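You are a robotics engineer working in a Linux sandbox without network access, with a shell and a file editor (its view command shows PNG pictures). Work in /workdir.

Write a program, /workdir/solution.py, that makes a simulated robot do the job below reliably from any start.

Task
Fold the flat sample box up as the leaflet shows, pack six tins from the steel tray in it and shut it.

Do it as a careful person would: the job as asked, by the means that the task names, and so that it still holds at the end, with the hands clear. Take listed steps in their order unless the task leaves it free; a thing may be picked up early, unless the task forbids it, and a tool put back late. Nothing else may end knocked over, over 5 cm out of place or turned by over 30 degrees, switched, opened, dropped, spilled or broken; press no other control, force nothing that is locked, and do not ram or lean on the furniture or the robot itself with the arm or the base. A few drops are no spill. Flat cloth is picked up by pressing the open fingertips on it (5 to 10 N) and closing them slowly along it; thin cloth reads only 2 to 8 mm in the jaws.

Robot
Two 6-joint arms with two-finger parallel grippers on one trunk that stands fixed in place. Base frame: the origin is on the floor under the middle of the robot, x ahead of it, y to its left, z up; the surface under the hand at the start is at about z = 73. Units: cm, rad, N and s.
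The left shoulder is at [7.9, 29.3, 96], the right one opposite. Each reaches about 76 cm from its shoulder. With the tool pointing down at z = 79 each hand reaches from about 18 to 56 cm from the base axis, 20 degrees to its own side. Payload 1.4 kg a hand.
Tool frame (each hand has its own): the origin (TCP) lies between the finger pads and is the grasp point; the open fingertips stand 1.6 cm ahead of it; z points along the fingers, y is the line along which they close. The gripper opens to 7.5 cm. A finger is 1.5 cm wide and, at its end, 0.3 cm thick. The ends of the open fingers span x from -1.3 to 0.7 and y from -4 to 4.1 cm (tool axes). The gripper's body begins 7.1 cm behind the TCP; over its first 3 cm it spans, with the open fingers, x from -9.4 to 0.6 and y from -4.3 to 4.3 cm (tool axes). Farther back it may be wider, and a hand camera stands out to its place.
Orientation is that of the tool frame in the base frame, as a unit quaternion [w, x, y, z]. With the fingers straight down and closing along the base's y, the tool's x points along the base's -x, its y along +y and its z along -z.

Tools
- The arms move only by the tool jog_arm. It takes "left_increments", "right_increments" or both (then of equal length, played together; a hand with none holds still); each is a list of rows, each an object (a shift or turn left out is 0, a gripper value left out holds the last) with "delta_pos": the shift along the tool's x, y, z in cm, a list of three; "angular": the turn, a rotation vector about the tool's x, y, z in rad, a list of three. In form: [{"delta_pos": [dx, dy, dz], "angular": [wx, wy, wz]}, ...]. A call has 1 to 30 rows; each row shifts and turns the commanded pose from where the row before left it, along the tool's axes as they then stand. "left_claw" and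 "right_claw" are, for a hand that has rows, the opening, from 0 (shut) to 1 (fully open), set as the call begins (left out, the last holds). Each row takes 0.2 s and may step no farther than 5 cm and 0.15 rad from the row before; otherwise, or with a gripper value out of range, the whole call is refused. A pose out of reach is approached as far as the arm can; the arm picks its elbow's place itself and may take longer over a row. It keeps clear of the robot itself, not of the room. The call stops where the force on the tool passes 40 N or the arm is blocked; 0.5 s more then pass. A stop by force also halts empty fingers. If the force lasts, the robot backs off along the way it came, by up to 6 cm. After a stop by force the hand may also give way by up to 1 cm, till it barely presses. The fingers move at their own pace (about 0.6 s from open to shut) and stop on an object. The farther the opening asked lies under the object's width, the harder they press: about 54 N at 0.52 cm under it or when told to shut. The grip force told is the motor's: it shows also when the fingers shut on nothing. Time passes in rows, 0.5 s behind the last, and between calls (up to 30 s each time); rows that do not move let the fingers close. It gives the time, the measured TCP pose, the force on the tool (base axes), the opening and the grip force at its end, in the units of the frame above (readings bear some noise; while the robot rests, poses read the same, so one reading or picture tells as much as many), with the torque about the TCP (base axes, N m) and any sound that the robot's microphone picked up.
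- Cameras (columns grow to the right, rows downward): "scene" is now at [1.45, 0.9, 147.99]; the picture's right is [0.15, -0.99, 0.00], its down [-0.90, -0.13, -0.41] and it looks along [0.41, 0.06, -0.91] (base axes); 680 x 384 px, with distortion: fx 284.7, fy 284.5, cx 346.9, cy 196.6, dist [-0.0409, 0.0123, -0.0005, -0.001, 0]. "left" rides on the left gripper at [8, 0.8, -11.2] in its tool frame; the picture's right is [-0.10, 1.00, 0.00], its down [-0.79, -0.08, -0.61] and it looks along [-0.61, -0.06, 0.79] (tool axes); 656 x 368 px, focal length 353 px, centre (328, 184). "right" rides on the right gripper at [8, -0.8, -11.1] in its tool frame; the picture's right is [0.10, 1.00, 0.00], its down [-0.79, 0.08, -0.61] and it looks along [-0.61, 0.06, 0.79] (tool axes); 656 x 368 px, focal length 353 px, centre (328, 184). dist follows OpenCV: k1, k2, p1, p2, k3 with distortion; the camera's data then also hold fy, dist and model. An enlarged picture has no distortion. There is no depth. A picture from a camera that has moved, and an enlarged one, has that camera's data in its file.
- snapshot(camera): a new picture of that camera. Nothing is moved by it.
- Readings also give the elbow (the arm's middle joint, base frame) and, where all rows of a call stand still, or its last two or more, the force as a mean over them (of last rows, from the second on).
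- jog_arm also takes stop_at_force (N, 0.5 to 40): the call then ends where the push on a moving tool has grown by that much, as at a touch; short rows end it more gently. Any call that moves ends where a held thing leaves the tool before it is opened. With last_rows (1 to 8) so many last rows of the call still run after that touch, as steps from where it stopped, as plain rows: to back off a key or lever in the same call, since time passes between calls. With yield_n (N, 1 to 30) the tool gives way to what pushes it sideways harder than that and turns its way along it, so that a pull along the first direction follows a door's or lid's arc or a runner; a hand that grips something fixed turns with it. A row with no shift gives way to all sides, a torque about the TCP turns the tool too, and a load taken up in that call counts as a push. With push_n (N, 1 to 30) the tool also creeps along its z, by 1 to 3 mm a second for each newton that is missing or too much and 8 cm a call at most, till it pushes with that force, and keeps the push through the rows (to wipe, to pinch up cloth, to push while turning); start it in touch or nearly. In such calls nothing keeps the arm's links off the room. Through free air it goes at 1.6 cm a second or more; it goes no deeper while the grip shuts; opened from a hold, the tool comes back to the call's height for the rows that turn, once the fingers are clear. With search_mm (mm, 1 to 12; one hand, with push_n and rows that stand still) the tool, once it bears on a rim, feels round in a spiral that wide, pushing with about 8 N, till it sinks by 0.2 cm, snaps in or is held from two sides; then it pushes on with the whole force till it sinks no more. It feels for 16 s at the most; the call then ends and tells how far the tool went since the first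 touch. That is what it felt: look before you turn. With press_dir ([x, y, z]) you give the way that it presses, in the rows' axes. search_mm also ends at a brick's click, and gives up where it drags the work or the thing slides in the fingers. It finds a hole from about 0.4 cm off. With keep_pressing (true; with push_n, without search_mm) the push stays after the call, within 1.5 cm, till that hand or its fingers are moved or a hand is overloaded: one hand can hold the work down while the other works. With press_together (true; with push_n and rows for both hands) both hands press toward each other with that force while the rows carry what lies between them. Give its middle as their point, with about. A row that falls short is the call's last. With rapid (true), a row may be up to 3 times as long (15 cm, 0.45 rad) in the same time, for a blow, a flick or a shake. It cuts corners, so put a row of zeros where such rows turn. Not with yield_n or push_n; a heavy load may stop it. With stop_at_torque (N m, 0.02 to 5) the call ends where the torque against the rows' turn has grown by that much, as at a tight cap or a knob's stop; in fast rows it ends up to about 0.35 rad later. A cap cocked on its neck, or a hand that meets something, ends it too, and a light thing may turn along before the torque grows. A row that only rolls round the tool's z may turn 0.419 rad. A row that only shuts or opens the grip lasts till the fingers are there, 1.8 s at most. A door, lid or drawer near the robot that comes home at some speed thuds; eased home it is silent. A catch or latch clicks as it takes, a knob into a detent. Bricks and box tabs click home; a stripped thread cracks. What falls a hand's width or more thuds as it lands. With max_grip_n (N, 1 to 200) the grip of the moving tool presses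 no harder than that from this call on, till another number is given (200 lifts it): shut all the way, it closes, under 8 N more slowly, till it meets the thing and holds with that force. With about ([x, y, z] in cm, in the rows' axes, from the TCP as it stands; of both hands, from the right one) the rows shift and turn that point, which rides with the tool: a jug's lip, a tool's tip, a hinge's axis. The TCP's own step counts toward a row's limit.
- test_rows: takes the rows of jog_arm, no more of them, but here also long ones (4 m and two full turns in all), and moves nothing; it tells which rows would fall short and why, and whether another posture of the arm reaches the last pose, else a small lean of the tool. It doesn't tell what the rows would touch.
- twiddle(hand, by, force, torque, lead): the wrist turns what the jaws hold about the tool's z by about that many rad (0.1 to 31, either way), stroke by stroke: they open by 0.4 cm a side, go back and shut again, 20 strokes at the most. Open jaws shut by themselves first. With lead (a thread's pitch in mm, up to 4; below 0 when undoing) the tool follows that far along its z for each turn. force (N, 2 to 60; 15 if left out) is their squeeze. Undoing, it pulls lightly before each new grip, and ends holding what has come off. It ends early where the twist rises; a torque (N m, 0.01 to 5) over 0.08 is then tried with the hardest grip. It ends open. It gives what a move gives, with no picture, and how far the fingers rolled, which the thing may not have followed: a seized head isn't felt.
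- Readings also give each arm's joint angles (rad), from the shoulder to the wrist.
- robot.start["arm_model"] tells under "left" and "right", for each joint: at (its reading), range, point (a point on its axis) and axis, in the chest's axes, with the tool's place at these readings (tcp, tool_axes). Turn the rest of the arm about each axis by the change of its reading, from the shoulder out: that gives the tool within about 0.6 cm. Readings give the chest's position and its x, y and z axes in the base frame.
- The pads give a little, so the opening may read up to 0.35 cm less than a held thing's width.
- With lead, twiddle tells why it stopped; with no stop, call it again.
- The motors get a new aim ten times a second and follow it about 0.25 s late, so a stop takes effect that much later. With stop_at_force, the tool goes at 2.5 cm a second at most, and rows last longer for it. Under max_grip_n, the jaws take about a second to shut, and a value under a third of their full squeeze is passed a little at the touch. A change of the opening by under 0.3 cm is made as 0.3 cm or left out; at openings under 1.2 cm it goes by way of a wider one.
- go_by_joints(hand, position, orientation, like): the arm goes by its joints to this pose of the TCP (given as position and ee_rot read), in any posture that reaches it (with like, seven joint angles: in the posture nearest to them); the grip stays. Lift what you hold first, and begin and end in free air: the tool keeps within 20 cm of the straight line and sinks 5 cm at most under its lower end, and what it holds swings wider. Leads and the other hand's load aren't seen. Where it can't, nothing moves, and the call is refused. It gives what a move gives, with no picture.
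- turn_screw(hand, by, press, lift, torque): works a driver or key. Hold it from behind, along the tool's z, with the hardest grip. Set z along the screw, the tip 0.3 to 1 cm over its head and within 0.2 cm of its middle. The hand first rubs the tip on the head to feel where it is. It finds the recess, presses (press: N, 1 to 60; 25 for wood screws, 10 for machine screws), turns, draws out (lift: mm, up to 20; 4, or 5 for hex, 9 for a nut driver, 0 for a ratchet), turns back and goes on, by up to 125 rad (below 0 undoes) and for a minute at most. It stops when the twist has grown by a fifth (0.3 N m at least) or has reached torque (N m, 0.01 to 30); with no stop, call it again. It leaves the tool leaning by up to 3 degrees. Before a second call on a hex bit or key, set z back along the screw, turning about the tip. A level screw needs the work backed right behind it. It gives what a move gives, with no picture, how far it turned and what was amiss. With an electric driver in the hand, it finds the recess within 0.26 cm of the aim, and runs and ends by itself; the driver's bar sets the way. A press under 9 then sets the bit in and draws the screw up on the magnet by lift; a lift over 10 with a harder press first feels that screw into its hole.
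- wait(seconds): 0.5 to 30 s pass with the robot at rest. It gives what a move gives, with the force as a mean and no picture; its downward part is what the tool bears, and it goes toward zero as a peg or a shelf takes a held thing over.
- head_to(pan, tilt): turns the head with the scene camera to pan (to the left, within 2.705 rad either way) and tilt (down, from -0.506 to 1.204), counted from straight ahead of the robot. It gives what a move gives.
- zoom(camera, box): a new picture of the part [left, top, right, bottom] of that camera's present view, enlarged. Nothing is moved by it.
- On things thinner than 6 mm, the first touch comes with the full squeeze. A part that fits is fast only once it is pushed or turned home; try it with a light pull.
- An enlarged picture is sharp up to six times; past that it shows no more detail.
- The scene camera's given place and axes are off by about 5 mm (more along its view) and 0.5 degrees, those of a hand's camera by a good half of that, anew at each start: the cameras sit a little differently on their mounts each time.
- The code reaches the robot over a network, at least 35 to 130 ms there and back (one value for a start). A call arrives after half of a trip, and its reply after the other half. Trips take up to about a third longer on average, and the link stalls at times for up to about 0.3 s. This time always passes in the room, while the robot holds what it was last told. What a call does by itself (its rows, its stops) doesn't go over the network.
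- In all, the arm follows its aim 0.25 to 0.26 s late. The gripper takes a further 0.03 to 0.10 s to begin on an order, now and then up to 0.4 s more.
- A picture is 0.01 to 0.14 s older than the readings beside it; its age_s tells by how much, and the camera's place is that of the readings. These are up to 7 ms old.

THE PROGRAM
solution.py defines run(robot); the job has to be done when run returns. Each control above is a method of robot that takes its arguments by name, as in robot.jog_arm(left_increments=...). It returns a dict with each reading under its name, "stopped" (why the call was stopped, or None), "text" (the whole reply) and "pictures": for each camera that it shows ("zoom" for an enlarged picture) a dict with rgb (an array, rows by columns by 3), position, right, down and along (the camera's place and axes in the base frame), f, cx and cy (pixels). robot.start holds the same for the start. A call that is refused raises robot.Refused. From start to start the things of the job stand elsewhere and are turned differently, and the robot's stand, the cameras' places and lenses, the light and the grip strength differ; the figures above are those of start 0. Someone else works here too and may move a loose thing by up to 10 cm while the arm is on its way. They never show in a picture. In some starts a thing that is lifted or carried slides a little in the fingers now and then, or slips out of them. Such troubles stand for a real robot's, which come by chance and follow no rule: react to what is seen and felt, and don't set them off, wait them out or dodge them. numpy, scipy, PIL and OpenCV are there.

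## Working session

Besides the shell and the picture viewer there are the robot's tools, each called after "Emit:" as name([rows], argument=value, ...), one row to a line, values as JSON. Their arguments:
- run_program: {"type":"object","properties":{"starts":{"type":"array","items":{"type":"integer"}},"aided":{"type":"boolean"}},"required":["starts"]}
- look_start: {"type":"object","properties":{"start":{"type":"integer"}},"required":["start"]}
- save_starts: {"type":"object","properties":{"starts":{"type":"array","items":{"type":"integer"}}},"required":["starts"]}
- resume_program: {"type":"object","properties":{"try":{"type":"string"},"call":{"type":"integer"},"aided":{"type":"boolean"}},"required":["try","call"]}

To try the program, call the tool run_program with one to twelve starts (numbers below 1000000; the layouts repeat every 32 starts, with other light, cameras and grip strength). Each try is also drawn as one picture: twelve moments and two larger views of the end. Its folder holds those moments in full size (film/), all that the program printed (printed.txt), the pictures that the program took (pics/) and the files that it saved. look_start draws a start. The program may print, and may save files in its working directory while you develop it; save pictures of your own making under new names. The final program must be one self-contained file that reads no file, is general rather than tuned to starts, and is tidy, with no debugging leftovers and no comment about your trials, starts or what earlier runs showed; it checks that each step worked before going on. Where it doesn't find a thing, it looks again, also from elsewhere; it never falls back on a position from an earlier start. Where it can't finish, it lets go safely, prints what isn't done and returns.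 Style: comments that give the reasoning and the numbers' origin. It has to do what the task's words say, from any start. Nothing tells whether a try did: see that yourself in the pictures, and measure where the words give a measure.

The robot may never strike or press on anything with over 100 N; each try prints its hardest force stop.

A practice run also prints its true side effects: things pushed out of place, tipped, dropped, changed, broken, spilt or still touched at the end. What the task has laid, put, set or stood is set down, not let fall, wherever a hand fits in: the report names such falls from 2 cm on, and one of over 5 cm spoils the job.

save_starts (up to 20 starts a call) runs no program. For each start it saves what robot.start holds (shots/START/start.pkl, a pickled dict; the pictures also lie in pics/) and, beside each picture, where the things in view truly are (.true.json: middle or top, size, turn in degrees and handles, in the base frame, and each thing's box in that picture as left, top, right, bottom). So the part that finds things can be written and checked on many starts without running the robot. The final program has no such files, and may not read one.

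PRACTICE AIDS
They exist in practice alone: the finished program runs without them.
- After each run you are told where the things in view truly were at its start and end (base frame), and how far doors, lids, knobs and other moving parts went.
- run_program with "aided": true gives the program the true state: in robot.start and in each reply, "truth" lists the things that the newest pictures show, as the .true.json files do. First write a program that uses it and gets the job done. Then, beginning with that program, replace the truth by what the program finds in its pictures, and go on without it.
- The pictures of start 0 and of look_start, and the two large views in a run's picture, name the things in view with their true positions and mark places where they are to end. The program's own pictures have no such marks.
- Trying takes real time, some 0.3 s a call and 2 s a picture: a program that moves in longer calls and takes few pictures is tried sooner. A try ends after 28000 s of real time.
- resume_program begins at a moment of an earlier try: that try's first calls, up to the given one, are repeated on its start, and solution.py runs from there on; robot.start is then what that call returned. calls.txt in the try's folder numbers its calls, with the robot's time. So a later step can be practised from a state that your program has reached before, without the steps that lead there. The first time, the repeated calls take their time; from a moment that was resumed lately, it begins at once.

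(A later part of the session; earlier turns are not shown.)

```bash
cd /workdir; cat dev/src/g_eyes.py; cat dev/x1.py dev/spy.py dev/mk.sh dev/res.py dev/p.sh dev/g.sh dev/lab2.py
```

```text
HEAD_POSES = [(-0.2, 1.1), (0.25, 1.0), (-0.55, 0.95)]  # pan and tilt; the first shows box and tray alike
TIN_COUNT = 6
# The lid's wings come down to 8.7 cm from the middle and its flap to v = 5.9. These spots
# keep about a centimetre from them and between the tins, and more between the rows for a finger.
SPOTS = np.array([[u, v, CARD + TIN_HEIGHT / 2] for v in (-3.3, 2.6) for u in (5.55, 0, -5.55)])
CLEARLY = 6  # the lead in score by which one reading of a picture must beat another


class Eyes(Rig):
    """Looks that tell where things are and what a step has done to the card."""

    def __init__(self, robot):
        super().__init__(robot)
        self.shapes = [{}]  # what the creases may have become since the last look, the likeliest first
        self.calibrated, self.worked = set(), set()  # hands and creases
        self.random = np.random.default_rng(0)
        self.head = None
        self.first_sight = None  # the head's first view, and the box's pose in it
        self.world.put_box(frame(rot(Z * rad(BEST_PLACE[2])), [*BEST_PLACE[:2], TABLE_Z]), 20)  # that is: anywhere

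    def snap(self, camera):
        return self.masked(camera, self.call("snapshot", camera=camera)["pictures"][camera])

    def zoom(self, wide, points):
        """An enlarged part of the head's view that shows these points."""
        pixels = wide.project(points, self.world.camera(wide))
        low, high = np.clip([pixels.min(0) - 12, pixels.max(0) + 12], 0, wide.size)
        return self.masked("scene", self.call("zoom", camera="scene", box=[*map(int, low), *map(int, high)])["pictures"]["zoom"])

    def masked(self, camera, picture):
        """A view in which the robot's plate and the tins in the box and in the hand hide the card."""
        view = self.world.view(camera, picture)
        view.bare = view.hidden.copy()
        if camera == "scene":
            view.hide(box_corners((5, PLATE_FRONT), (-45, 45), (PLATE_TOP,)), self.world.camera(view), grow=2)
        tins = [apply(self.world.box(), middle) for middle in self.room.packed]
        for middle in tins + [apply(self.world.tool(hand), TIN_GRIP) for hand in self.carrying]:
            view.hide(Drum(middle).corners(), self.world.camera(view), grow=4)
        return view

    def expect(self, shape, *others):
        """The creases are about to be bent. They may end in this shape, short of it, beyond it or in one of the others."""
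        now = self.world.angles()
        self.worked.update(shape)
        count = 1 + int(max(abs(angle - now[name]) for name, angle in shape.items()) / 15)
        self.shapes = [{name: now[name] + share * (angle - now[name]) for name, angle in shape.items()}
                       for share in (*np.linspace(1, 0, count + 1), 1 + 1 / count)] + list(others)

    def weigh(self, view, worlds):
        """The world that explains a view best, and whether it does so clearly. In a tie the first wins."""
        fits = [world.fit(view) for world in worlds]
        fits[0].score += CLEARLY / 2
        best = max(fits, key=lambda fit: fit.score)
        return best, not any(fit.differs(best) and fit.score > best.score - CLEARLY for fit in fits)

    def check(self, hand):
        """Just before a touch: place the box anew by this hand's camera, so that the arm's errors cancel."""
        view, box = self.snap(hand), self.world.box()
        for shift in (0.6, 2.0):
            fit = self.world.supposing({}, box, shift, wander=1.5).fit(view)
            if fit.good:
                self.world = fit.world
                moved, turned = gap_between(box, self.world.box())
                if moved > 2.5 or turned > rad(7):
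                    raise Trouble("the box has moved")
                return view
        # Some views show few edges; then it must do that the green is where it should be.
        card, wrong = self.world.silhouette(view)
        if wrong > 0.15 * card + 5:
            raise Trouble("the box is not as it was")
        return view

    def look(self, hand):
        """See what a step has done: by this hand's camera if that leaves no doubt, else by the head's."""
        fit, clear = self.weigh(self.snap(hand), [self.world.supposing(shape, self.world.box(), 1.0) for shape in self.shapes])
        if fit.good and clear:
            self.world, self.shapes = fit.world, [{}]
        else:
            self.survey()

    def survey(self):
        """With both hands out of the way, find the box and all else anew by the head's camera."""
        for hand in HANDS:
            self.park(hand)
        found = False
        for pan, tilt in HEAD_POSES:
            if self.head != (pan, tilt):
                self.call("head_to", pan=pan, tilt=tilt)
                self.head = pan, tilt
                self.world.doubt("scene_mount", [0.1] * 6)
            wide = self.snap("scene")
            close = self.place_box(wide)
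            if close:
                found = True
                self.room.standing = find_standing(wide, self.world.camera(wide), self.world.frames()) or self.room.standing
                # The edge is sought before the box comes near it, but with all that is known of the camera by now.
                first, box = self.first_sight = self.first_sight or (wide, self.world.box())
                self.room.put_edge(find_table_edge(first, self.world.camera(first), box))
                if self.count_tins(wide, close) >= TIN_COUNT:
                    return
        if not found:
            raise Trouble("the box is not to be seen")

    def place_box(self, wide):
        """Find the box by its outline, then its pose and shape by its edges in an enlarged view. Gives that view, or None."""
        before = self.world
        placed = [find_box(wide, before.camera(wide), {**before.angles(), **shape}, before.box(), np.arange(-64, 65, 4))
                  for shape in self.shapes]
        worlds = [before.supposing(shape, pose, 0.8) for shape, (pose, _) in zip(self.shapes, placed)]
        self.world = worlds[int(np.argmax([score for _, score in placed]))]
        close = self.zoom(wide, np.vstack([place_cuts(world.frames(), slice(None))[0] for world in worlds[:1] + [self.world]]))
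        fit = self.weigh(close, worlds)[0]
        for name in sorted(self.worked):  # a crease whose panels aren't where they should be may stand at any angle
            if fit.doubts(name):
                others = [fit.world.supposing({name: angle}, fit.world.box()).fit(close) for angle in range(-10, 141, 15)]
                best = max(others, key=lambda other: other.score)
                fit = best if best.score > fit.score + CLEARLY else fit
        self.world = fit.world if fit.good else before
        if not fit.good:
            return None
        self.shapes = [{}]
        return close

    def count_tins(self, wide, close):
        """Note which tins are packed, which are loose, and where the tray stands. Gives their number."""
        box, room, tins = self.world.box(), self.room, []
        if self.world.angles()["back"] > 20:  # the raised lid hides them, and they are all in by then
            return TIN_COUNT

        def outside(at):
            return NET["floor"].outside(apply(inverse(box), at))

        def search(view, height, points, margin, pitch, least):
            corner = np.min(points, 0)[:2] - margin
            found = find_tins(view, self.world.camera(view), TABLE_Z + height + TIN_HEIGHT, corner, np.max(points, 0)[:2] + margin - corner, pitch)
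            return [at for at, score in found if score > least]

        rough = search(wide, TRAY_FLOOR, [[room.edge, -60], [75, 50]], 0, 0.2, 0.5)
        rough = [at for at in rough if outside(at) > 0 and all(slab.outside(at) > 0 for slab in room.standing)]
        while rough:
            near = np.linalg.norm(np.subtract(rough, rough[0]), axis=1) < 20
            group, rough = np.array(rough)[near], list(np.array(rough)[~near])
            view = self.zoom(wide, np.vstack([group + 8 * way for way in (X, -X, Y, -Y)]))
            tins += [at for at in search(view, TRAY_FLOOR, group, 11, 0.12, 0.55)
                     if outside(at) > 0 and all(np.linalg.norm(at - other) > 3 for other in tins)]
        tray, count = find_tray(tins, room.tray)
        if count > max(1, len(tins) - 2):
            room.put_tray(tray)
        on_tray = [bool(room.tray_parts) and room.tray_parts[0].outside(at) < 0 for at in tins]
        tins = [at if on else at - TRAY_FLOOR * Z for at, on in zip(tins, on_tray)]
        inside = [apply(inverse(box), at) for at in search(close, CARD, apply(box, SPOTS), 6, 0.12, 0.55) if outside(at) < -1.5]
        # A tin that was felt in the jaws till it stood in the box is there, even if shadow hides it.
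        unseen = [old for old in room.packed if all(np.linalg.norm(old - at) > 3 for at in inside)]
        tidy = [np.all(np.abs(SPOTS - at) < [1.15, 1.3, 1], 1).any() for at in inside]
        room.packed = [at for at, good in zip(inside, tidy) if good] + unseen[:max(TIN_COUNT - len(inside) - len(tins), 0)]
        room.loose = tins + [apply(box, at) for at, good in zip(inside, tidy) if not good]
        return len(room.packed) + len(room.loose)

    def calibrate(self, hand):
        """Learn an arm's and its camera's errors from three views of the box, as unlike as the arm allows."""
        turns, seen = leanings((0, 18, 36), 8, 12), []
        targets = apply(self.world.box(), [[0, 0, 0], [-6, 6, 0], [-6, -6, 0]])
        poses = frames_of(turns, targets[:, None] - turns @ apply(LENS[hand], 29 * Z)).reshape(-1, 4, 4)
        q, room = arm_angles(hand, poses)
        keep = (room > 0.25) & (poses[:, 2, 3] > TABLE_Z + 11)  # till then the tips may be 2.5 cm off
        poses, q = poses[keep], q[keep] * [1, 1, 1, 1, 1, 0.6]
        clear = self.room.spare(hand, poses[:, None], [Stage(OPEN, self.world.frames(), other=self.balls(OTHER[hand]))]) > 1.5
        poses, q, before = poses[clear], q[clear], self.world
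        for _ in range(min(3, len(poses))):
            merit = cdist(q, seen).min(1) if seen else -np.abs(q[:, 5]) / 2
            k = np.argmax(merit - 0.8 * slant(poses[:, :3, :3]) + self.random.uniform(0, 0.15, len(q)))
            self.travel(hand, poses[k], OPEN)
            view, world = self.snap(hand), self.world
            # The errors may be beyond one fit's reach, so it begins from several guesses.
            guesses = self.random.multivariate_normal(world.x, world.cov, 8)
            fit = max((world.fit(view, guess) for guess in (world.x, *guesses)), key=lambda fit: fit.score)
            if not fit.good or len(fit.found) < 0.75 * len(fit.expected):
                self.world = before
                raise Trouble(f"the {hand} hand's camera does not see the box as the head's did")
            self.world = fit.world
            seen.append(q[k])
        self.room.offsets[hand] = rad(self.world.x[SLOT[hand + "_offset"]])
        self.calibrated.add(hand)

    def approach(self, hand, place, opening):
        """Take a hand to a pose given in the box frame, with the other out of the way unless it holds, and look from there."""
        if OTHER[hand] not in self.held:
            self.park(OTHER[hand])
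        self.unhold(hand)
        if hand not in self.calibrated:
            self.calibrate(hand)
        self.travel(hand, self.world.box() @ place, opening)
        self.check(hand)
@wrap(Hands,'roll')
def _(old,s,push):
    SPY[0]=push.hand
    try: old(s,push)
    finally: SPY[0]=0
@wrap(Job,'double_front')
def _(old,s):
    if NC[0]==RESUME[0]: s.world=s.world.supposing(front_shape(39,47));s.top_bent=True
    old(s)
STOP='folding the far wing'
SPY=[0]
def peek(s,cam='scene'):
    r=s.call('snapshot',camera=cam);a=TRUTH.get('a',{})
    LOOKS.append((NC[0],cam,{},b'',{}))
    log('PEEK',ff(TRUTH.get('b',[])),' '.join('%s=%.0f'%(sh(k),a[k]) for k in CREASES if k in a and abs(a[k])>1.5))
@wrap(Rig,'play')
def _(old,s,paths,speed,**kw):
    try: return old(s,paths,speed,**kw)
    finally:
        if SPY[0] and SPY[0] in paths: peek(s)
#!/bin/bash
# dev build: dev/mk.sh [extra files]; final: dev/mk.sh final
cd /workdir
if [ "$1" = final ]; then cat dev/src/*.py > solution.py; else cat dev/src/*.py dev/lab2.py $(for e in "$@"; do echo dev/$e.py; done) > solution.py; fi
python3 -c "import ast;ast.parse(open('solution.py').read())"; python3 -m pyflakes solution.py 2>/dev/null | head
# python3 dev/res.py run call -> dev/resume.py
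import pickle,sys,glob,zlib,base64
d=pickle.load(open(glob.glob('/workdir/runs/%s*/snap.pkl'%sys.argv[1])[0],'rb'))[int(sys.argv[2])]
open('/workdir/dev/resume.py','w').write('RESUME=(%s,%r)\n'%(sys.argv[2],base64.b64encode(zlib.compress(d))))
#!/bin/bash
# compact peek log
W=400 /workdir/dev/g.sh $1 ${2:-0} ${3:-9999} . | sed -E 's/ (far|near)B=[-0-9\/]*//g; s/ M [-0-9.,]*//; s/PEEK [^ ]*/=>/' | awk '/=>/{$1="";printf "%s",$0;next}{printf "\n%s",substr($0,1,150)}';echo
#!/bin/bash
# dev/g.sh RUN [from] [to] [regex]
d=$(ls -d /workdir/runs/$1* | tail -1); awk -v a=${2:-0} -v b=${3:-99999} '$1>=a&&$1<=b' $d/log.txt | grep -E "${4:-PLAN|LOOK|SURVEY|UNSURE|TEXT|TROUBLE|CAL|BAD|TINS|END}" | cut -c1-${W:-220}

import pickle,time,base64,zlib,traceback
np.set_printoptions(precision=2,suppress=True,linewidth=250)
SHORT={'right side':'near','left side':'far','right front ear':'near front ear','right back ear':'near back ear','left front ear':'far front ear','left back ear':'far back ear','front wall':'front','wall top':'rim','inner wall':'inner','back wall':'back','lid':'lid','lid flap':'flap','right lid wing':'near wing','left lid wing':'far wing'}
LOG=open('log.txt','w');NC=[0];SNAP={};LOOKS=[];TRUTH={};T0=time.time();STEP=[0]
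def log(*a): print(NC[0],*a,file=LOG,flush=True)
def ff(v,n=1): return ','.join('%.*f'%(n,x) for x in np.ravel(v))
def sh(k): return k.replace(' front ear','F').replace(' back ear','B').replace(' wing','W')
def wrap(cls,name):
    def deco(f):
        old=getattr(cls,name);setattr(cls,name,lambda s,*a,**k:f(old,s,*a,**k))
    return deco
def state(s): return {k:v for k,v in s.__dict__.items() if k not in('robot','last','first_sight') and not callable(v)}
@wrap(Rig,'call')
def _(old,s,name,**kw):
    try: r=old(s,name,**kw)
    finally: NC[0]+=1
    if r.get('truth') and r.get('pictures'):
        tr=r['truth'];TRUTH['a']={SHORT.get(t['name'][16:],t['name']):t['now'] for t in tr if 'now' in t}
        for t in tr:
            if t['name']=='flat sample box': TRUTH['b']=[*t['centre'][:2],(t['yaw']+360)%360-180]
    ex=[l for l in r['text'].split('\n') if l and not l.startswith(('left_','right_','chest','head','t:')) and 'allow a turn' not in l and 'so far' not in l]
    if ex and (name=='jog_arm' or 'heard' in r['text']): log('TEXT',ex)
    return r
@wrap(Rig,'play')
def _(old,s,paths,speed,**kw):
    try: return old(s,paths,speed,**kw)
    finally:
        for h in paths:
            r=s.last;B=s.world.box();T=inverse(B)@s.world.tool(h);R=B[:3,:3]
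            log(h[0],'tip',ff(apply(T,TIP*Z)),'z',ff(T[:3,2],2),'e',ff((read_pose(r,h)[:3,3]-s.aim[h][:3,3])@R),'F',ff(np.array(r[h+'_wrist_force'])@R,0),'M',ff(np.array(r[h+'_moment'])@R,2),'w',r[h+'_grip_width'],round(r[h+'_gripper_force']))
FITS=[]
@wrap(World,'fit')
def _(old,s,*a,**k):
    f=old(s,*a,**k);FITS.append(f);return f
@wrap(Eyes,'masked')
def _(old,s,camera,picture):
    LOOKS.append((NC[0],camera,{k:v for k,v in picture.items() if k!='rgb'},pickle.dumps(state(s)),dict(TRUTH)));return old(s,camera,picture)
def tell(s,tag):
    w=s.world;a=w.angles();t=TRUTH.get('a',{});f=[f for f in FITS if f.world is w] or FITS[-1:]
    rv=[g.score for g in FITS if f and g.differs(f[-1])]
    log(tag,*['%s%d/%d w%d/%d s%d%s'%('' if f.good else 'BAD ',len(f.found),len(f.expected),f.wrong,f.card,f.score,' r%d'%max(rv) if rv else '') for f in f[-1:]],'box',ff(w.x[SLOT['box']][[0,1,5]]),ff(TRUTH.get('b',[])),
        ' '.join('%s=%.0f%s'%(sh(k),a[k],'/%.0f'%t[k] if k in t else '') for k in a if abs(a[k])>1.5 or abs(t.get(k,0))>1.5));FITS.clear()
def told(name,tag):
    @wrap(Eyes,name)
    def _(old,s,*a,**k):
        if FITS and name=='place_box': tell(s,'UNSURE')
        try: return old(s,*a,**k)
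        finally:
            if FITS: tell(s,tag+' '+(a[0][0] if isinstance(a[0],str) else ''))
told('check','check');told('look','LOOK');told('place_box','SURVEY');told('calibrate','CAL')
@wrap(Eyes,'count_tins')
def _(old,s,*a):
    n=old(s,*a);r=s.room
    log('TINS',n,'edge %.1f'%r.edge,'tray',None if r.tray is None else ff([*r.tray[:2,3],deg(yaw_of(r.tray))%180],0),'stand',[ff([*k.outline.min(0),*k.outline.max(0)],0) for k in r.standing],'loose',len(r.loose),'packed',[ff(p[:2]) for p in r.packed]);return n
def say(p):
    if isinstance(p,Pinch): return '%s %s along %s flip %d skew %d back %.1f top %.0f'%(p.name,p.hand,p.along,p.flip,p.skew,p.back,p.top)
    if isinstance(p,Push): return '%s m%.1f z %s'%(p.hand,p.merit,ff(p.poses[1][:3,2]))
    if isinstance(p,np.ndarray): return 'at '+ff(p[:3,3],0)+' z '+ff(p[:3,2]) if p.ndim==2 else ff(p)
    if isinstance(p,list): return ' '.join('%s:%s'%(ff(q[0][:2],0),''.join(sorted({k[0][0] for k in q[1]}))) for q in p)
    return ' | '.join(map(say,p)) if isinstance(p,tuple) else str(p)
@wrap(Hands,'arrange')
def _(old,s,planner):
    p=old(s,planner);log('PLAN',say(p));return p
for nm in('drag','slide'):
    @wrap(Hands,nm)
    def _(old,s,h,p,goal,nm=nm):
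        log('PLAN',nm,h,say(p),'to',ff([*goal[:2,3],deg(yaw_of(goal))]));return old(s,h,p,goal)
@wrap(Packer,'take_tin')
def _(old,s,tin,h,pick):
    log('PLAN take',h,ff(tin),'z',ff(pick[:3,2],2),'y',ff(pick[:3,1],2));r=old(s,tin,h,pick);log('TAKEN',ff(r,2));return r
@wrap(Packer,'tins_near')
def _(old,s,view,middle,reach):
    r=old(s,view,middle,reach);log('SEEN',reach,[ff((a-middle)[:2],2) for a in r]);return r
@wrap(Packer,'set_tin')
def _(old,s,h,inside,spot,place):
    log('PLAN set',h,ff(spot),'z',ff(place[:3,2],2),'y',ff(place[:3,1],2));old(s,h,inside,spot,place);log('SET',ff(s.room.packed[-1],2))
@wrap(Job,'pursue')
def _(old,s,what,attempt,*a):
    def att():
        SNAP[NC[0]]=pickle.dumps((state(s),what,s.first_sight and s.room.edge));log('STEP',what,'t=%d real=%d'%(s.last['t'],time.time()-T0))
        if len(SNAP)%5==0: dump()
        try: attempt()
        except Trouble as e: log('TROUBLE',e,[f.name for f in traceback.extract_tb(e.__traceback__) if f.name not in('_','<lambda>','att')]);raise
    if STOP and what.startswith(STOP): raise Unfinished('stop')
    return old(s,what,att,*a)
STOP=None
def dump(): pickle.dump(SNAP,open('snap.pkl','wb'));pickle.dump(LOOKS,open('looks.pkl','wb'))
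for c in (World,Room,Slab,Drum): c.__module__='solmod'
import sys,types
sys.modules['solmod']=types.ModuleType('solmod');sys.modules['solmod'].__dict__.update(World=World,Room=Room,Slab=Slab,Drum=Drum)
_run=run
def run(robot):
    if 'RESUME' in globals():
        d,what,edge=pickle.loads(zlib.decompress(base64.b64decode(RESUME[1])));NC[0]=RESUME[0]
        @wrap(Job,'__init__')
        def _(old,s,robot): old(s,robot);s.__dict__.update(d);s.first_sight=True
        @wrap(Job,'steps')
        def _(old,s):
            st=old(s);s.first_sight=None;return st[[x[0] for x in st].index(what):]
        globals()['find_table_edge']=lambda *a:edge
    try: _run(robot)
    finally: log('END real=%d'%(time.time()-T0));dump()
```

```bash
cd /workdir; ls runs | tail -20; W=200 dev/p.sh 061_start11 2>/dev/null | head -90
```

```text
046_start10
047_start10
048_start10
049_start10
050_start10
051_start10
052_start10
053_start10
054_start10
055_start12
056_start12
057_start11
057_start3
058_start11
058_start12
058_start3
058_start7
059_start12
060_start12
061_start11

321 STEP doubling the front wall t=503 real=754
321 PLAN left m0.2 z 0.4,-0.6,-0.7 | at -2,-5,2 z 0.2,0.2,-1.0
322 r tip -1.9,-4.5,3.3 z 0.16,0.20,-0.97 e -0.1,0.1,-0.2 F 3,0,-3 w 0.0 6
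323 check r 69/71 w7/453 s63 box 39.4,-19.3,9.0 39.7,-19.0,8.0 front=40/40 rim=28 inner=19 far=81/81 farF=81 near=84/80 nearF=83/82
324 r tip -1.9,-4.5,1.1 z 0.16,0.20,-0.97 e -0.1,0.2,0.2 F -1,-1,2 w 0.0 6
325 r tip -1.9,-4.5,0.4 z 0.16,0.20,-0.97 e -0.1,0.2,0.1 F -3,-1,3 w 0.0 6
326 r tip -1.8,-4.5,0.4 z 0.16,0.20,-0.97 e -0.1,0.2,0.3 F 1,0,3 w 0.0 6
327 r tip -1.9,-4.4,0.3 z 0.16,0.20,-0.97 e -0.1,0.2,0.4 F -3,1,11 w 0.0 6
328 r tip -2.0,-4.7,0.1 z 0.16,0.19,-0.97 e 0.6,1.4,1.1 F -1,1,21 w 0.0 6
329 l tip -1.5,18.0,9.7 z 0.37,-0.62,-0.69 e -0.2,0.1,-0.0 F -1,1,3 w 5.56 0 => front=40 rim=16 inner=30 far=81 near=80
331 check l 63/71 w10/109 s51 box 39.5,-19.2,9.3 39.7,-19.0,8.0 front=40/40 rim=28/16 inner=19/30 far=81/81 farF=81 near=84/80 nearF=83/82
332 l tip -0.4,15.7,5.2 z 0.37,-0.62,-0.69 e -0.4,-0.0,-0.1 F -1,4,3 w 5.56 0 => front=40 rim=16 inner=30 far=81 farF=81 near=80 nearF=82
334 l tip 0.2,11.1,6.3 z 0.38,-0.62,-0.69 e -0.2,-0.1,-0.0 F -3,7,2 w 5.56 0 => front=66 rim=18 inner=33 farF=84 near=80 nearF=84
336 l tip 0.1,8.6,6.0 z 0.38,-0.62,-0.69 e -0.1,-0.2,0.2 F -1,6,3 w 5.56 0 => front=82 rim=21 inner=37 far=79 farF=88 near=79 nearF=88
338 l tip 0.1,7.8,5.5 z 0.37,-0.61,-0.70 e -0.0,-0.4,0.6 F -2,5,5 w 5.56 1 => front=87 rim=24 inner=42 far=79 farF=89 near=79 nearF=89
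340 l tip 0.1,7.1,5.0 z 0.38,-0.54,-0.76 e 0.1,-0.9,1.1 F -3,4,5 w 4.97 1 => front=90 rim=30 inner=53 far=79 farF=94 near=79 nearF=94
342 l tip 0.0,6.7,4.5 z 0.37,-0.45,-0.81 e 0.2,-1.5,1.7 F -4,9,14 w 4.4 0 => front=91 rim=28 inner=67 far=80 farF=95 near=80 nearF=95
344 l tip 0.1,6.7,4.1 z 0.38,-0.45,-0.81 e 0.3,-2.0,2.0 F -3,8,15 w 4.4 1 => front=91 rim=27 inner=75 far=81 farF=94 near=81 nearF=94
346 l tip 0.3,6.6,3.7 z 0.39,-0.29,-0.87 e 0.6,-2.5,2.2 F -2,3,15 w 3.83 6 => front=90 rim=22 inner=93 far=82 farF=92 near=82 nearF=92
348 l tip -0.0,6.9,3.2 z 0.37,-0.13,-0.92 e 0.6,-2.4,2.4 F -3,3,24 w 3.32 19 => front=91 rim=24 inner=102 far=83 farF=92 near=83 nearF=92
350 l tip 0.1,7.3,2.6 z 0.39,0.03,-0.92 e 0.7,-1.9,2.5 F -2,3,27 w 3.0 27 => front=91 rim=27 inner=107 far=84 farF=92 near=84 nearF=92
352 l tip 0.2,7.5,2.0 z 0.40,0.01,-0.92 e 0.9,-1.8,3.0 F -4,-1,34 w 2.7 22 => front=91 rim=32 inner=110 far=85 farF=91 near=85 nearF=91
354 l tip 0.3,7.8,2.8 z 0.40,0.02,-0.92 e 0.4,0.4,1.4 F -1,1,16 w 0.81 50 => front=91 rim=55 inner=124 far=88 farF=90 near=88 nearF=90
356 r tip -2.2,-4.4,3.3 z 0.16,0.20,-0.97 e -0.3,0.3,0.0 F 1,-1,-3 w 0.0 6
357 l tip 0.0,7.4,1.7 z 0.39,0.00,-0.92 e 0.0,0.0,0.2 F -0,1,1 w 7.51 0 => front=53 rim=27 inner=67 far=83 farF=82 near=83 nearF=82
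359 l tip -2.3,7.4,6.7 z 0.38,0.00,-0.93 e -0.1,0.0,-0.4 F 3,-7,-0 w 7.51 0 => front=52 rim=27 inner=67 far=83 farF=82 near=83 nearF=82
362 l tip -0.2,58.0,24.4 z -0.00,0.01,-1.00 e 0.1,-0.0,0.1 F 5,0,2 w 7.51 0
363 r tip -11.9,-24.9,24.2 z 0.00,0.00,-1.00 e -0.1,0.3,-0.2 F -1,1,-3 w 0.0 6
364 UNSURE BAD 32/58 w21/227 s2 r35 box 39.5,-19.2,9.3 39.6,-19.2,8.0 front=40 rim=28 inner=19 far=81 farF=81 near=84/83 nearF=83
365 SURVEY  238/254 w31/782 s209 r208 box 39.5,-19.2,8.4 39.6,-19.2,8.0 front=57 rim=43 inner=29 far=83 farF=81 near=83/83 nearF=83
366 TINS 6 edge 19.2 tray 34,28,151 stand ['59,-26,93,26'] loose 6 packed []
366 STEP doubling the front wall t=545 real=852
366 PLAN left m0.2 z 0.4,-0.6,-0.7 | at 0,-5,2 z 0.1,0.7,-0.7
367 r tip 0.3,-4.2,4.0 z 0.10,0.66,-0.75 e -0.1,0.1,0.2 F -4,3,2 w 0.0 6
368 check r BAD 50/94 w28/309 s3 box 39.5,-19.2,8.4 39.6,-19.2,8.0 front=57/52 rim=43 inner=29/67 far=83/83 farF=81/82 near=83/83 nearF=83
369 r tip 0.3,-4.3,1.5 z 0.10,0.66,-0.75 e -0.1,0.0,0.2 F 0,1,1 w 0.0 6
370 r tip 0.3,-4.3,0.7 z 0.10,0.66,-0.75 e -0.0,0.1,0.1 F -4,1,2 w 0.0 6
371 r tip 0.4,-4.3,0.6 z 0.10,0.66,-0.75 e -0.0,0.1,0.3 F -3,1,5 w 0.0 5
372 r tip 0.4,-4.2,0.5 z 0.10,0.67,-0.74 e -0.0,0.2,0.6 F -0,-1,9 w 0.0 6
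373 r tip 0.3,-4.4,0.1 z 0.09,0.65,-0.76 e -0.2,3.1,2.5 F -1,-0,23 w 0.0 6
374 l tip -1.1,13.6,10.5 z 0.37,-0.62,-0.69 e 0.2,-0.3,0.2 F 1,0,3 w 5.59 0 => front=52 rim=27 inner=67 far=83 near=83
376 check l 31/46 w6/96 s16 box 39.4,-19.0,9.7 39.6,-19.2,8.0 front=56/52 rim=45/27 inner=31/67 far=82/83 farF=81 near=83/83 nearF=83
377 l tip -0.2,11.7,5.8 z 0.37,-0.62,-0.69 e -0.2,-0.0,-0.1 F -1,4,2 w 5.59 0 => front=52 rim=27 inner=67 farF=82 nearF=82
379 l tip 0.0,9.9,5.5 z 0.38,-0.62,-0.68 e -0.1,-0.0,-0.1 F -1,3,1 w 5.59 0 => front=52 rim=27 inner=67 farF=82 nearF=82
381 l tip 0.1,8.2,5.4 z 0.38,-0.62,-0.68 e -0.0,-0.1,-0.1 F -4,6,4 w 5.59 0 => front=60 rim=28 inner=70 farF=83 nearF=83
383 l tip -0.0,8.1,5.3 z 0.37,-0.60,-0.71 e -0.1,-0.1,0.1 F -1,4,2 w 5.29 0 => front=60 rim=29 inner=72 farF=83 nearF=83
385 l tip -0.1,7.5,4.8 z 0.37,-0.52,-0.77 e -0.1,-0.4,0.4 F -2,4,6 w 5.02 1 => front=67 rim=31 inner=77 farF=90 nearF=90
387 l tip -0.0,6.5,4.4 z 0.37,-0.45,-0.81 e -0.1,-1.2,1.0 F -3,6,7 w 4.56 3 => front=77 rim=31 inner=78 farF=102 nearF=102
389 l tip 0.1,6.6,4.4 z 0.38,-0.45,-0.81 e -0.0,-1.8,1.6 F 0,-1,7 w 4.56 2 => front=78 rim=31 inner=78 farF=103 nearF=103
391 l tip 0.1,6.9,3.2 z 0.37,-0.28,-0.88 e 0.1,-1.9,1.3 F -3,4,6 w 3.7 2 => front=82 rim=34 inner=99 farF=89 nearF=89
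393 l tip 0.0,7.3,2.3 z 0.38,-0.11,-0.92 e 0.2,-1.4,0.7 F -2,5,3 w 3.0 1 => front=88 rim=43 inner=113 farF=90 nearF=90
395 l tip -0.2,6.9,2.2 z 0.37,0.01,-0.93 e 0.1,-1.3,0.4 F -2,9,2 w 2.51 0 => front=89 rim=43 inner=114 farF=90 nearF=90
397 l tip -0.0,7.4,1.3 z 0.37,0.01,-0.93 e 0.0,-1.3,0.1 F 1,-10,-0 w 2.54 1 => front=90 rim=46 inner=120 farF=90 nearF=90
399 l tip -0.0,7.3,1.2 z 0.38,0.01,-0.93 e 0.0,-0.0,-0.3 F 2,-6,-2 w 0.84 55 => front=91 rim=56 inner=123 farF=90 nearF=90
401 r tip 0.5,-4.3,3.7 z 0.11,0.66,-0.74 e 0.1,0.3,0.3 F 3,-2,-4 w 0.0 7
402 l tip -0.1,7.3,1.3 z 0.37,0.00,-0.93 e -0.1,-0.1,-0.2 F 2,-7,-1 w 7.48 0 => front=52 rim=30 inner=71 farF=82 nearF=82
404 l tip -2.4,7.2,6.7 z 0.37,0.00,-0.93 e -0.1,-0.2,-0.4 F 4,-10,-2 w 7.48 0 => front=52 rim=30 inner=71 farF=82 nearF=82
406 LOOK l 31/37 w4/247 s24 r4 box 39.1,-18.8,9.2 39.4,-19.2,9.0 front=54/52 rim=58/30 inner=39/71 far=83 farF=81/82 near=83 nearF=83/82
406 STEP doubling the front wall t=582 real=934
406 PLAN left m0.2 z 0.2,-0.7,-0.7 | at 0,-5,2 z 0.1,0.7,-0.7
407 l tip 0.3,57.4,24.4 z -0.00,0.00,-1.00 e 0.3,-0.2,0.1 F 5,-0,1 w 7.48 0
408 r tip 0.6,-4.1,3.9 z 0.10,0.66,-0.75 e 0.2,0.2,0.1 F 3,-2,-1 w 0.0 7
409 check r 74/88 w7/277 s59 box 39.3,-19.2,8.8 39.4,-19.2,9.0 front=54/52 rim=58 inner=39/71 far=83/83 farF=81/82 near=82/83 nearF=83
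410 r tip 0.6,-4.0,1.8 z 0.11,0.66,-0.74 e 0.2,0.4,0.5 F 2,-1,-0 w 0.0 6
411 r tip 0.5,-4.0,1.0 z 0.11,0.66,-0.74 e 0.1,0.3,0.4 F -2,2,2 w 0.0 6
412 r tip 0.5,-4.1,0.7 z 0.11,0.66,-0.74 e 0.1,0.3,0.5 F -1,1,3 w 0.0 6
413 r tip 0.5,-4.0,0.6 z 0.11,0.67,-0.73 e 0.2,0.4,0.7 F 1,-1,8 w 0.0 6
414 r tip 0.5,-4.3,0.3 z 0.11,0.66,-0.75 e -0.0,3.3,2.6 F -1,1,24 w 0.0 6
415 l tip -0.8,13.2,9.3 z 0.21,-0.65,-0.73 e -0.1,-0.1,-0.0 F -1,0,2 w 5.59 0 => front=52 rim=30 inner=71 far=83 near=83
417 check l 28/38 w5/112 s17 box 39.3,-18.9,9.3 39.4,-19.2,9.0 front=54/52 rim=59/30 inner=40/71 far=83/83 farF=81 near=82 nearF=83/82
418 l tip -0.3,10.8,4.7 z 0.20,-0.65,-0.73 e -0.2,-0.1,-0.1 F -2,4,2 w 5.59 0 => front=52 rim=30 inner=71 farF=82 nearF=82
420 l tip -0.0,8.8,4.3 z 0.20,-0.66,-0.72 e -0.2,-0.1,0.0 F -3,5,3 w 5.59 0 => front=62 rim=32 inner=75 farF=84 nearF=84
422 l tip 0.0,7.5,4.2 z 0.21,-0.66,-0.72 e -0.2,-0.2,0.3 F -3,5,3 w 5.59 0 => front=70 rim=32 inner=75 farF=91 nearF=91
424 l tip 0.1,7.3,4.3 z 0.21,-0.64,-0.74 e -0.1,-0.5,0.6 F -3,6,3 w 5.29 0 => front=71 rim=32 inner=75 farF=91 nearF=91
426 l tip 0.0,7.4,4.5 z 0.21,-0.55,-0.81 e 0.0,-0.8,0.7 F -2,2,4 w 5.0 1 => front=71 rim=32 inner=76 farF=91 nearF=92
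428 l tip 0.0,6.9,4.1 z 0.21,-0.46,-0.86 e 0.1,-1.2,1.0 F -3,3,5 w 4.4 1 => front=76 rim=34 inner=83 farF=95 nearF=95
430 l tip -0.0,6.5,3.5 z 0.20,-0.31,-0.93 e 0.1,-1.7,1.3 F -1,2,8 w 3.67 3 => front=79 rim=33 inner=95 farF=90 nearF=90
432 TEXT ['stopped in row 2 (left hand): the held thing left the tool; the commanded pose is now the measured one']
432 l tip 0.1,6.4,2.3 z 0.22,-0.15,-0.96 e 0.0,0.0,0.0 F -2,2,-0 w 2.97 1 => front=87 rim=43 inner=106 farF=89 nearF=89
434 l tip 0.0,6.6,2.1 z 0.21,-0.01,-0.98 e 0.2,-0.1,-0.1 F -5,6,-0 w 2.24 2 => front=89 rim=46 inner=115 farF=90 nearF=90
436 l tip -0.1,7.2,1.4 z 0.21,0.01,-0.98 e 0.1,-0.2,-0.1 F 4,-9,-0 w 2.54 1 => front=90 rim=47 inner=118 farF=90 nearF=90
438 l tip -0.1,7.5,1.4 z 0.21,0.01,-0.98 e -0.0,0.2,-0.2 F 3,-8,1 w 0.81 55 => front=91 rim=57 inner=122 farF=90 nearF=90
440 r tip 0.5,-2.5,6.4 z 0.13,0.78,-0.61 e 0.2,2.0,3.0 F -2,2,-2 w 0.0 6
441 l tip -0.2,7.9,1.3 z 0.21,0.02,-0.98 e -0.1,0.5,-0.1 F -5,8,0 w 7.51 0 => front=55 rim=31 inner=71 farF=83 nearF=83
443 l tip -1.5,7.9,7.0 z 0.20,0.02,-0.98 e -0.2,0.6,-0.4 F -1,4,-2 w 7.51 0 => front=52 rim=31 inner=71 farF=82 nearF=82
445 LOOK l 40/42 w5/269 s35 r0 box 38.6,-18.0,9.3 39.2,-18.2,9.0 front=53/52 rim=59/31 inner=40/71 far=82 farF=81/82 near=82 nearF=83/82
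445 STEP doubling the front wall t=622 real=1034
445 PLAN left m0.4 z 0.2,-0.7,-0.7 | at 0,-5,2 z 0.1,0.7,-0.7
446 l tip 0.5,56.7,25.4 z 0.00,0.03,-1.00 e -0.0,0.0,1.0 F 4,0,1 w 7.51 0
```

```bash
cd /workdir; W=200 dev/p.sh 059_start12 2>/dev/null | tail -40; sed -n 1,171p dev/src/e_zroom.py
```

```text
469 l tip 0.2,6.7,3.0 z 0.24,-0.16,-0.96 e 0.3,-0.5,1.5 F 2,-10,8 w 1.1 58 => front=90 rim=66 inner=110 far=90 near=88
471 l tip 0.2,6.7,3.0 z 0.24,-0.29,-0.93 e 0.2,-0.6,1.6 F 2,-8,7 w 1.4 58 => front=90 rim=51 inner=116 far=90 near=88
473 l tip 0.3,6.8,3.0 z 0.24,-0.02,-0.97 e 0.2,-0.5,1.5 F 3,-8,8 w 0.87 58 => front=90 rim=78 inner=102 far=90 near=89
475 TEXT ["left hand out of reach, approached as far as the arm can: row 2 (row 2: the arm can't take that pose from this posture; short by 0.0 cm and
475 l tip 0.2,6.7,2.9 z 0.24,0.04,-0.97 e 0.0,0.0,0.0 F -2,3,9 w 0.88 57 => front=90 rim=82 inner=99 far=90 near=89
476 TROUBLE a pose was out of reach ['double_front', '_rf', 'move', 'play']
477 l tip -0.4,7.0,2.1 z 0.21,0.06,-0.98 e -0.6,0.3,-0.8 F 0,1,1 w 2.5 0 => front=90 rim=81 inner=98 far=90 near=89
479 l tip -1.4,8.8,6.1 z 0.20,0.04,-0.98 e -0.5,-0.2,-1.1 F 3,-9,-1 w 2.5 0 => front=90 rim=81 inner=98 far=90 near=89
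481 r tip -1.9,-4.7,0.7 z 0.16,0.21,-0.96 e 0.1,0.2,0.3 F 0,-0,-1 w 0.0 3
482 r tip -2.4,-5.5,5.5 z 0.16,0.21,-0.96 e 0.1,0.1,0.2 F 2,-1,-2 w 0.0 2
483 l tip 1.5,61.7,24.1 z -0.04,0.02,-1.00 e 0.3,-0.0,-0.4 F 6,1,1 w 2.5 0 => front=90 rim=81 inner=98 far=90 near=89
485 l tip 1.2,61.7,24.5 z -0.00,-0.00,-1.00 e -0.1,0.0,0.1 F 6,1,1 w 2.5 0 => front=90 rim=81 inner=98 far=90 near=89
487 r tip -9.6,-21.4,24.5 z 0.00,-0.00,-1.00 e 0.0,0.3,0.1 F -2,2,-2 w 0.0 2
489 SURVEY  211/242 w23/719 s176 r174 box 37.9,-23.0,11.0 38.7,-22.8,12.0 front=106 rim=47 inner=22 far=90 farF=85 near=88/89 nearF=85
490 TINS 6 edge 28.8 tray 52,15,13 stand ['69,-51,91,0'] loose 6 packed []
490 STEP doubling the front wall t=730 real=1246
490 PLAN left m0.1 z 0.0,-0.7,-0.7 | at 1,-5,2 z -0.1,0.2,-1.0
491 r tip 0.6,-4.3,3.9 z -0.08,0.24,-0.97 e 0.2,-0.0,0.5 F 2,-1,2 w 0.0 3
492 check r BAD 39/77 w11/300 s3 box 37.9,-23.0,11.0 38.7,-22.8,12.0 front=106/90 rim=47/81 inner=22/98 far=90/90 farF=85 near=88/89 nearF=85
493 r tip 0.6,-4.2,1.4 z -0.08,0.24,-0.97 e 0.2,0.0,0.4 F -1,-1,3 w 0.0 3
494 r tip 0.6,-4.3,0.7 z -0.08,0.24,-0.97 e 0.2,-0.0,0.5 F -1,0,2 w 0.0 3
495 r tip 0.5,-4.3,0.5 z -0.08,0.24,-0.97 e 0.2,-0.0,0.5 F -1,1,4 w 0.0 3
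496 r tip 0.6,-4.2,0.4 z -0.08,0.24,-0.97 e 0.2,0.0,0.7 F -4,0,8 w 0.0 3
497 r tip 0.6,-4.3,0.2 z -0.08,0.24,-0.97 e -1.3,0.3,1.4 F -1,0,22 w 0.0 3
498 l tip 0.2,8.4,8.9 z 0.00,-0.67,-0.74 e 0.2,0.1,0.3 F 1,-1,2 w 4.39 0 => front=90 rim=81 inner=98 far=90 nearF=90
500 check l 41/56 w4/146 s27 box 37.8,-23.0,9.9 38.7,-22.8,12.0 front=107/90 rim=48/81 inner=22/98 far=90/90 farF=85 near=88 nearF=85/90
501 l tip 0.2,6.1,4.3 z 0.00,-0.67,-0.74 e 0.2,0.1,0.3 F -2,4,3 w 4.39 0 => front=90 rim=81 inner=98 far=90 nearF=90
503 l tip -0.0,9.1,5.0 z 0.01,-0.66,-0.75 e 0.2,0.1,0.1 F 1,-6,-4 w 4.39 0 => front=90 rim=81 inner=98 far=90 nearF=90
505 l tip 0.2,7.7,5.5 z 0.01,-0.68,-0.74 e 0.4,0.0,0.5 F -3,5,4 w 4.39 0 => front=90 rim=81 inner=98 far=90 nearF=90
507 l tip -0.1,7.0,4.4 z -0.01,-0.62,-0.78 e 0.3,-0.1,0.5 F -3,5,2 w 4.1 0 => front=90 rim=81 inner=98 far=90 nearF=90
509 l tip 0.0,6.6,3.6 z -0.00,-0.49,-0.87 e 0.2,-0.1,0.5 F -2,6,2 w 3.69 0 => front=90 rim=81 inner=98 far=90 nearF=90
511 l tip 0.1,6.5,3.1 z -0.00,-0.30,-0.95 e 0.3,-0.1,0.4 F 2,-3,-1 w 3.19 0 => front=90 rim=81 inner=98 far=90 nearF=90
513 l tip -0.1,6.7,2.8 z -0.00,-0.12,-0.99 e 0.3,-0.1,0.4 F -5,11,1 w 2.39 0 => front=90 rim=81 inner=98 far=90 nearF=90 => front=90 rim=81 inner=98 far=90 nearF=90 => front=90 rim=81 inner=98 far=90 nearF=90
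517 l tip 0.2,6.9,2.5 z 0.00,-0.14,-0.99 e 0.2,-0.4,1.1 F 1,-5,9 w 1.12 58 => front=89 rim=80 inner=99 far=90 nearF=90 => front=89 rim=80 inner=99 far=90 nearF=90 => front=89 rim=80 inner=99 far=90 nearF=90
521 l tip 0.2,6.8,2.5 z 0.02,-0.27,-0.96 e 0.3,-0.5,1.0 F -3,-3,9 w 1.48 58 => front=89 rim=78 inner=101 far=90 nearF=90
523 l tip 0.3,6.8,2.5 z 0.03,-0.40,-0.91 e 0.3,-0.5,1.1 F -2,-11,8 w 1.85 58 => front=90 rim=76 inner=103 far=90 nearF=90
525 l tip 0.2,7.0,2.5 z 0.01,-0.13,-0.99 e 0.2,-0.3,1.0 F -5,4,9 w 1.09 58 => front=89 rim=94 inner=86 far=90 nearF=90
527 l tip 0.3,7.0,2.5 z 0.01,-0.02,-1.00 e 0.3,-0.3,1.1 F 1,-5,10 w 0.88 58 => front=90 rim=95 inner=86 far=90 nearF=90
529 l tip 0.2,7.1,1.8 z 0.00,-0.01,-1.00 e 0.3,-0.1,0.4 F -1,2,2 w 2.98 0 => front=89 rim=93 inner=86 far=90 nearF=90
530 END real=1339


# ---------------------------------------------------------------- keeping clear
def finger_section(z):
    """A finger's slanted edge (x) and its thickness at this z."""
    zs, slanted, _, thick = np.array(FINGER[::-1]).T
    return np.interp(z, zs, slanted), np.interp(z, zs, thick)


def build_balls():
    """Balls that cover the hand: x, y, z, radius, room to keep, and which jaw carries them (or 0)."""
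    balls = []
    for z in (1.45, 0.9, 0.3, -0.4, -1.2, -2.1, -3.1, -4.3, -5.6):
        slanted, thick = finger_section(z)
        radius = thick / 2
        for x in np.linspace(slanted + radius, 0.7 - radius, 2 + int((0.7 - slanted) / max(1.0, thick))):
            balls += [(x, side * radius, z, radius, 0.25 + 0.05 * (1.6 - z), side) for side in (1, -1)]
    balls += [(x, y, -8.3, 1.9, 0.8, 0) for x in (-7.6, -5.3, -3.1, -0.9) for y in (-3, 0, 3)]
    balls += [(-4.4, 0, -12.5, 3.4, 1.2, 0), (-4.4, 0, -16.6, 4.3, 1.5, 0), (8.1, 0, -12.4, 3.5, 1.2, 0),
              (1, 0, -13.5, 1.7, 1.2, 0), (4, 0, -13.5, 1.7, 1.2, 0)]
    return np.array(balls)


HAND_BALLS = build_balls()
LINK_RADII = np.array([6, 6, 6, 6.5, 5.5, 5, 5, 5, 5])
RADII = np.r_[HAND_BALLS[:, 3], LINK_RADII]
KEEP = np.r_[HAND_BALLS[:, 4], np.full(len(LINK_RADII), 1.5)]
ON_FINGER = np.r_[HAND_BALLS[:, 5] != 0, np.zeros(len(LINK_RADII), bool)]
AT_TIP = np.r_[HAND_BALLS[:, 2] > 0, np.zeros(len(LINK_RADII), bool)]
ON_HAND = np.arange(len(RADII)) < len(HAND_BALLS)
# The robot stops its arms well short of each other and of its body; test_rows tells by how much.
APART = RADII + np.r_[np.where(HAND_BALLS[:-5, 5] != 0, 1.25, 1.5), 1.25, 3.5, 1, 1, 1, np.full(len(LINK_RADII), 2.1)]
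BULKY = (RADII > 0.7) | (np.r_[HAND_BALLS[:, 2], LINK_RADII * 0] > 1)
PLATE_FRONT, PLATE_TOP = 16.5, 91  # of the plate that carries the arms
ROBOT_BODY = [Slab([(-20, -52), (PLATE_FRONT, -52), (PLATE_FRONT, 52), (-20, 52)], 82.5, PLATE_TOP),
              Slab([(-8, -8), (8, -8), (8, 8), (-8, 8)], 0, 160)]  # the trunk and the head's mast


def arm_balls(hand, poses, q, opening):
    """The centres of the balls that cover hand and arm, for any number of poses."""
    local = HAND_BALLS[:, :3] + np.outer(HAND_BALLS[:, 5], Y) * opening / 2
    on_hand = np.einsum("...ij,nj->...ni", poses[..., :3, :3], local) + poses[..., None, :3, 3]
    out = np.stack([np.cos(q[..., 0]), SIGN[hand] * np.sin(q[..., 0]), 0 * q[..., 0]], -1)
    shoulder = arm_base(hand) + SHOULDER_OUT * out + SHOULDER_Z * Z
    lean, slope = q[..., 1:2], q[..., 1:2] + q[..., 2:3] - FOREARM_BEND
    elbow = shoulder + UPPER_ARM * (np.sin(lean) * out + np.cos(lean) * Z)
    wrist = elbow + FOREARM * (np.sin(slope) * out + np.cos(slope) * Z)
    links = [shoulder + t * (elbow - shoulder) for t in (0.25, 0.5, 0.75, 1)] + [elbow + t * (wrist - elbow) for t in np.linspace(0.2, 1, 5)]
    return np.concatenate([on_hand, np.stack(links, -2)], -2)


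class Stage:
    """One moment of a move: the jaws' opening, the panels' places, what the fingers may touch, and the other arm's balls."""

    def __init__(self, opening, frames, touched=(), other=None):
        self.opening, self.frames, self.touched, self.other = opening, frames, touched, other


BEST_PLACE = (41, -21, 6)  # x, y and yaw at which the arms' kinematics allow every step


class Room:
    """The table's front edge and the things that stand about."""

    def __init__(self):
        self.put_edge(0)
        self.offsets = dict.fromkeys(HANDS, 0.0)  # of the arms' joints
        self.leniency = 0.0  # how much of the room to keep from the card is waived
        self.tray, self.tray_parts, self.standing = None, [], []
        self.loose = []  # the middles of the tins that are yet to be packed
        self.packed = []  # and of those that are, in the box frame

    def put_edge(self, edge):
        self.edge, self.table = edge, Slab([(edge, -150), (200, -150), (200, 150), (edge, 150)], 0, TABLE_Z)

    def put_tray(self, pose):
        """The tray measures 24 by 16 cm, and its rim is 1.2 cm high."""
        def slab(x, y, height):
            return Slab(apply(pose, box_corners(x, y, (0,))[[0, 1, 3, 2]])[:, :2], TABLE_Z, TABLE_Z + height)

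        self.tray, self.tray_parts = pose, [slab((-12, 12), (-8, 8), TRAY_FLOOR)]
        for s in (1, -1):
            self.tray_parts += [slab((11.6 * s, 12 * s), (-8, 8), 1.2), slab((-12, 12), (7.6 * s, 8 * s), 1.2)]

    def obstacles(self):
        return [*self.standing, *self.tray_parts, *map(Drum, self.loose)]

    def margin(self, frames):
        """By how much the box would lie safely on the table like this, and clear of the other things."""
        outline = place_cuts(frames, np.arange(0, len(CUT_PANEL), 4))[0]
        floor = apply(frames["floor"], [[0, 0, 0], [0, -6, 0]])  # the lid draws the weight 6 cm back
        return min(floor[0, 0] - self.edge - 6, floor[1, 0] - self.edge - 3, *(slab.distance(outline).min() for slab in self.obstacles()))

    def places(self, yaws):
        """Poses for the box on the table, beginning with those where both hands reach it best."""
        grid = np.array(list(product(np.arange(36.5, 51, 1.5), np.arange(-31.5, 0, 1.5), yaws)))
        away = np.linalg.norm((grid - BEST_PLACE) / [2, 2.5, 9], axis=1)
        return [frame(rot(Z * rad(yaw)), [x, y, TABLE_Z]) for x, y, yaw in grid[np.argsort(away)]]

    def reach(self, hand, poses):
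        return arm_angles(hand, poses, self.offsets[hand])

    def spare(self, hand, poses, stages):
        """For each candidate's poses (one per stage): the least room to spare, in cm.

        A twentieth of a radian to a joint's limit counts as a centimetre.
        """
        q, room = self.reach(hand, poses)
        steady = np.abs(np.diff(q, axis=1)).max((1, 2), initial=0) < 2.5
        spare = np.where(steady, 20 * room.min(1) - 1, -9.0)
        for k, stage in enumerate(stages):
            live = np.flatnonzero(spare > 0)
            balls = arm_balls(hand, poses[live, k], q[live, k], stage.opening)
            gaps = np.where(ON_FINGER & ("table" in stage.touched), 9, self.table.distance(balls))
            for slab in self.obstacles():
                gaps = np.minimum(gaps, slab.distance(balls))
            for middle in self.packed:
                gap = Drum(apply(stage.frames["floor"], middle)).distance(balls)
                gaps = np.minimum(gaps, np.where(AT_TIP & ("tin" in stage.touched), 9, gap))
            for slab in ROBOT_BODY:
                gaps = np.minimum(gaps, np.where(ON_HAND, slab.distance(balls), 99))
            for name, panel in NET.items():
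                gap = panel.distance(apply(inverse(stage.frames[name]), balls)) + self.leniency
                gaps = np.minimum(gaps, np.where(ON_FINGER & (name in stage.touched), 9, gap))
            spare[live] = np.minimum(spare[live], (gaps - RADII - KEEP).min(1))
            if stage.other is not None and len(live):
                theirs = stage.other.reshape(-1, len(RADII), 3)[:, BULKY]
                apart = cdist(balls[:, BULKY].reshape(-1, 3), theirs.reshape(-1, 3)) - np.tile(APART[BULKY], len(theirs))
                spare[live] = np.minimum(spare[live], (apart.min(1).reshape(len(live), -1) - APART[BULKY]).min(1))
        return spare


def leanings(tilts, bearings=12, rolls=12):
    """Tool orientations: each tilt from straight down, toward every bearing, at every roll."""
    down = np.diag([-1.0, 1, -1])
    return np.array([rot(rad(tilt) * np.array([np.cos(b), np.sin(b), 0])) @ rot(Z * roll) @ down
                     for tilt in tilts for b in np.linspace(0, 2 * np.pi, bearings if tilt else 1, endpoint=False)
                     for roll in np.linspace(0, 2 * np.pi, rolls, endpoint=False)])


def slant(turns):
    return np.arccos(-turns[..., 2, 2].clip(-1, 1))


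def frames_of(turns, places):
    poses = np.zeros(np.broadcast_shapes(turns.shape[:-2], np.shape(places)[:-1]) + (4, 4))
    poses[..., :3, :3], poses[..., :3, 3], poses[..., 3, 3] = turns, places, 1
    return poses


def finger_edges(opening, sides=(1, -1)):
    """Points along the four long edges of the fingers, in the tool frame."""
    z = np.arange(1.6, -6.2, -0.25)
    slanted, thick = finger_section(z)
    return np.vstack([np.column_stack([x, side * (opening / 2 + y), z])
                      for side in sides for x in (slanted, 0 * z + 0.7) for y in (0 * z, thick)])


def touching(turns, place, name, point, face, opening=0.0, sides=(1, -1)):
    """Tool poses with the fingertips at a point of a panel, drawn back till they just touch it.

    Place is the panel's frame, and face is 1 for its upper face and -1 for its underside.
    Also gives how far up the finger the touch may come, if angles are off by 5 degrees.
    """
    tip = np.array([0, np.mean(sides) * (opening / 2 + 0.14), TIP])
    local = finger_edges(opening, sides) - tip
    edges = local @ np.swapaxes(place[:3, :3].T @ turns, 1, 2) + [*point, 0]
    depths = np.where(NET[name].outside(edges) < 0, -face * edges[..., 2], -9)
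    up = -local[(depths - 0.09 * local[:, 2]).argmax(1), 2]
    seat = np.array([*point, CARD * (face > 0)]) + np.outer(face * np.maximum(depths.max(1), 0), Z)
    return frames_of(turns, apply(place, seat) - turns @ tip), up
```

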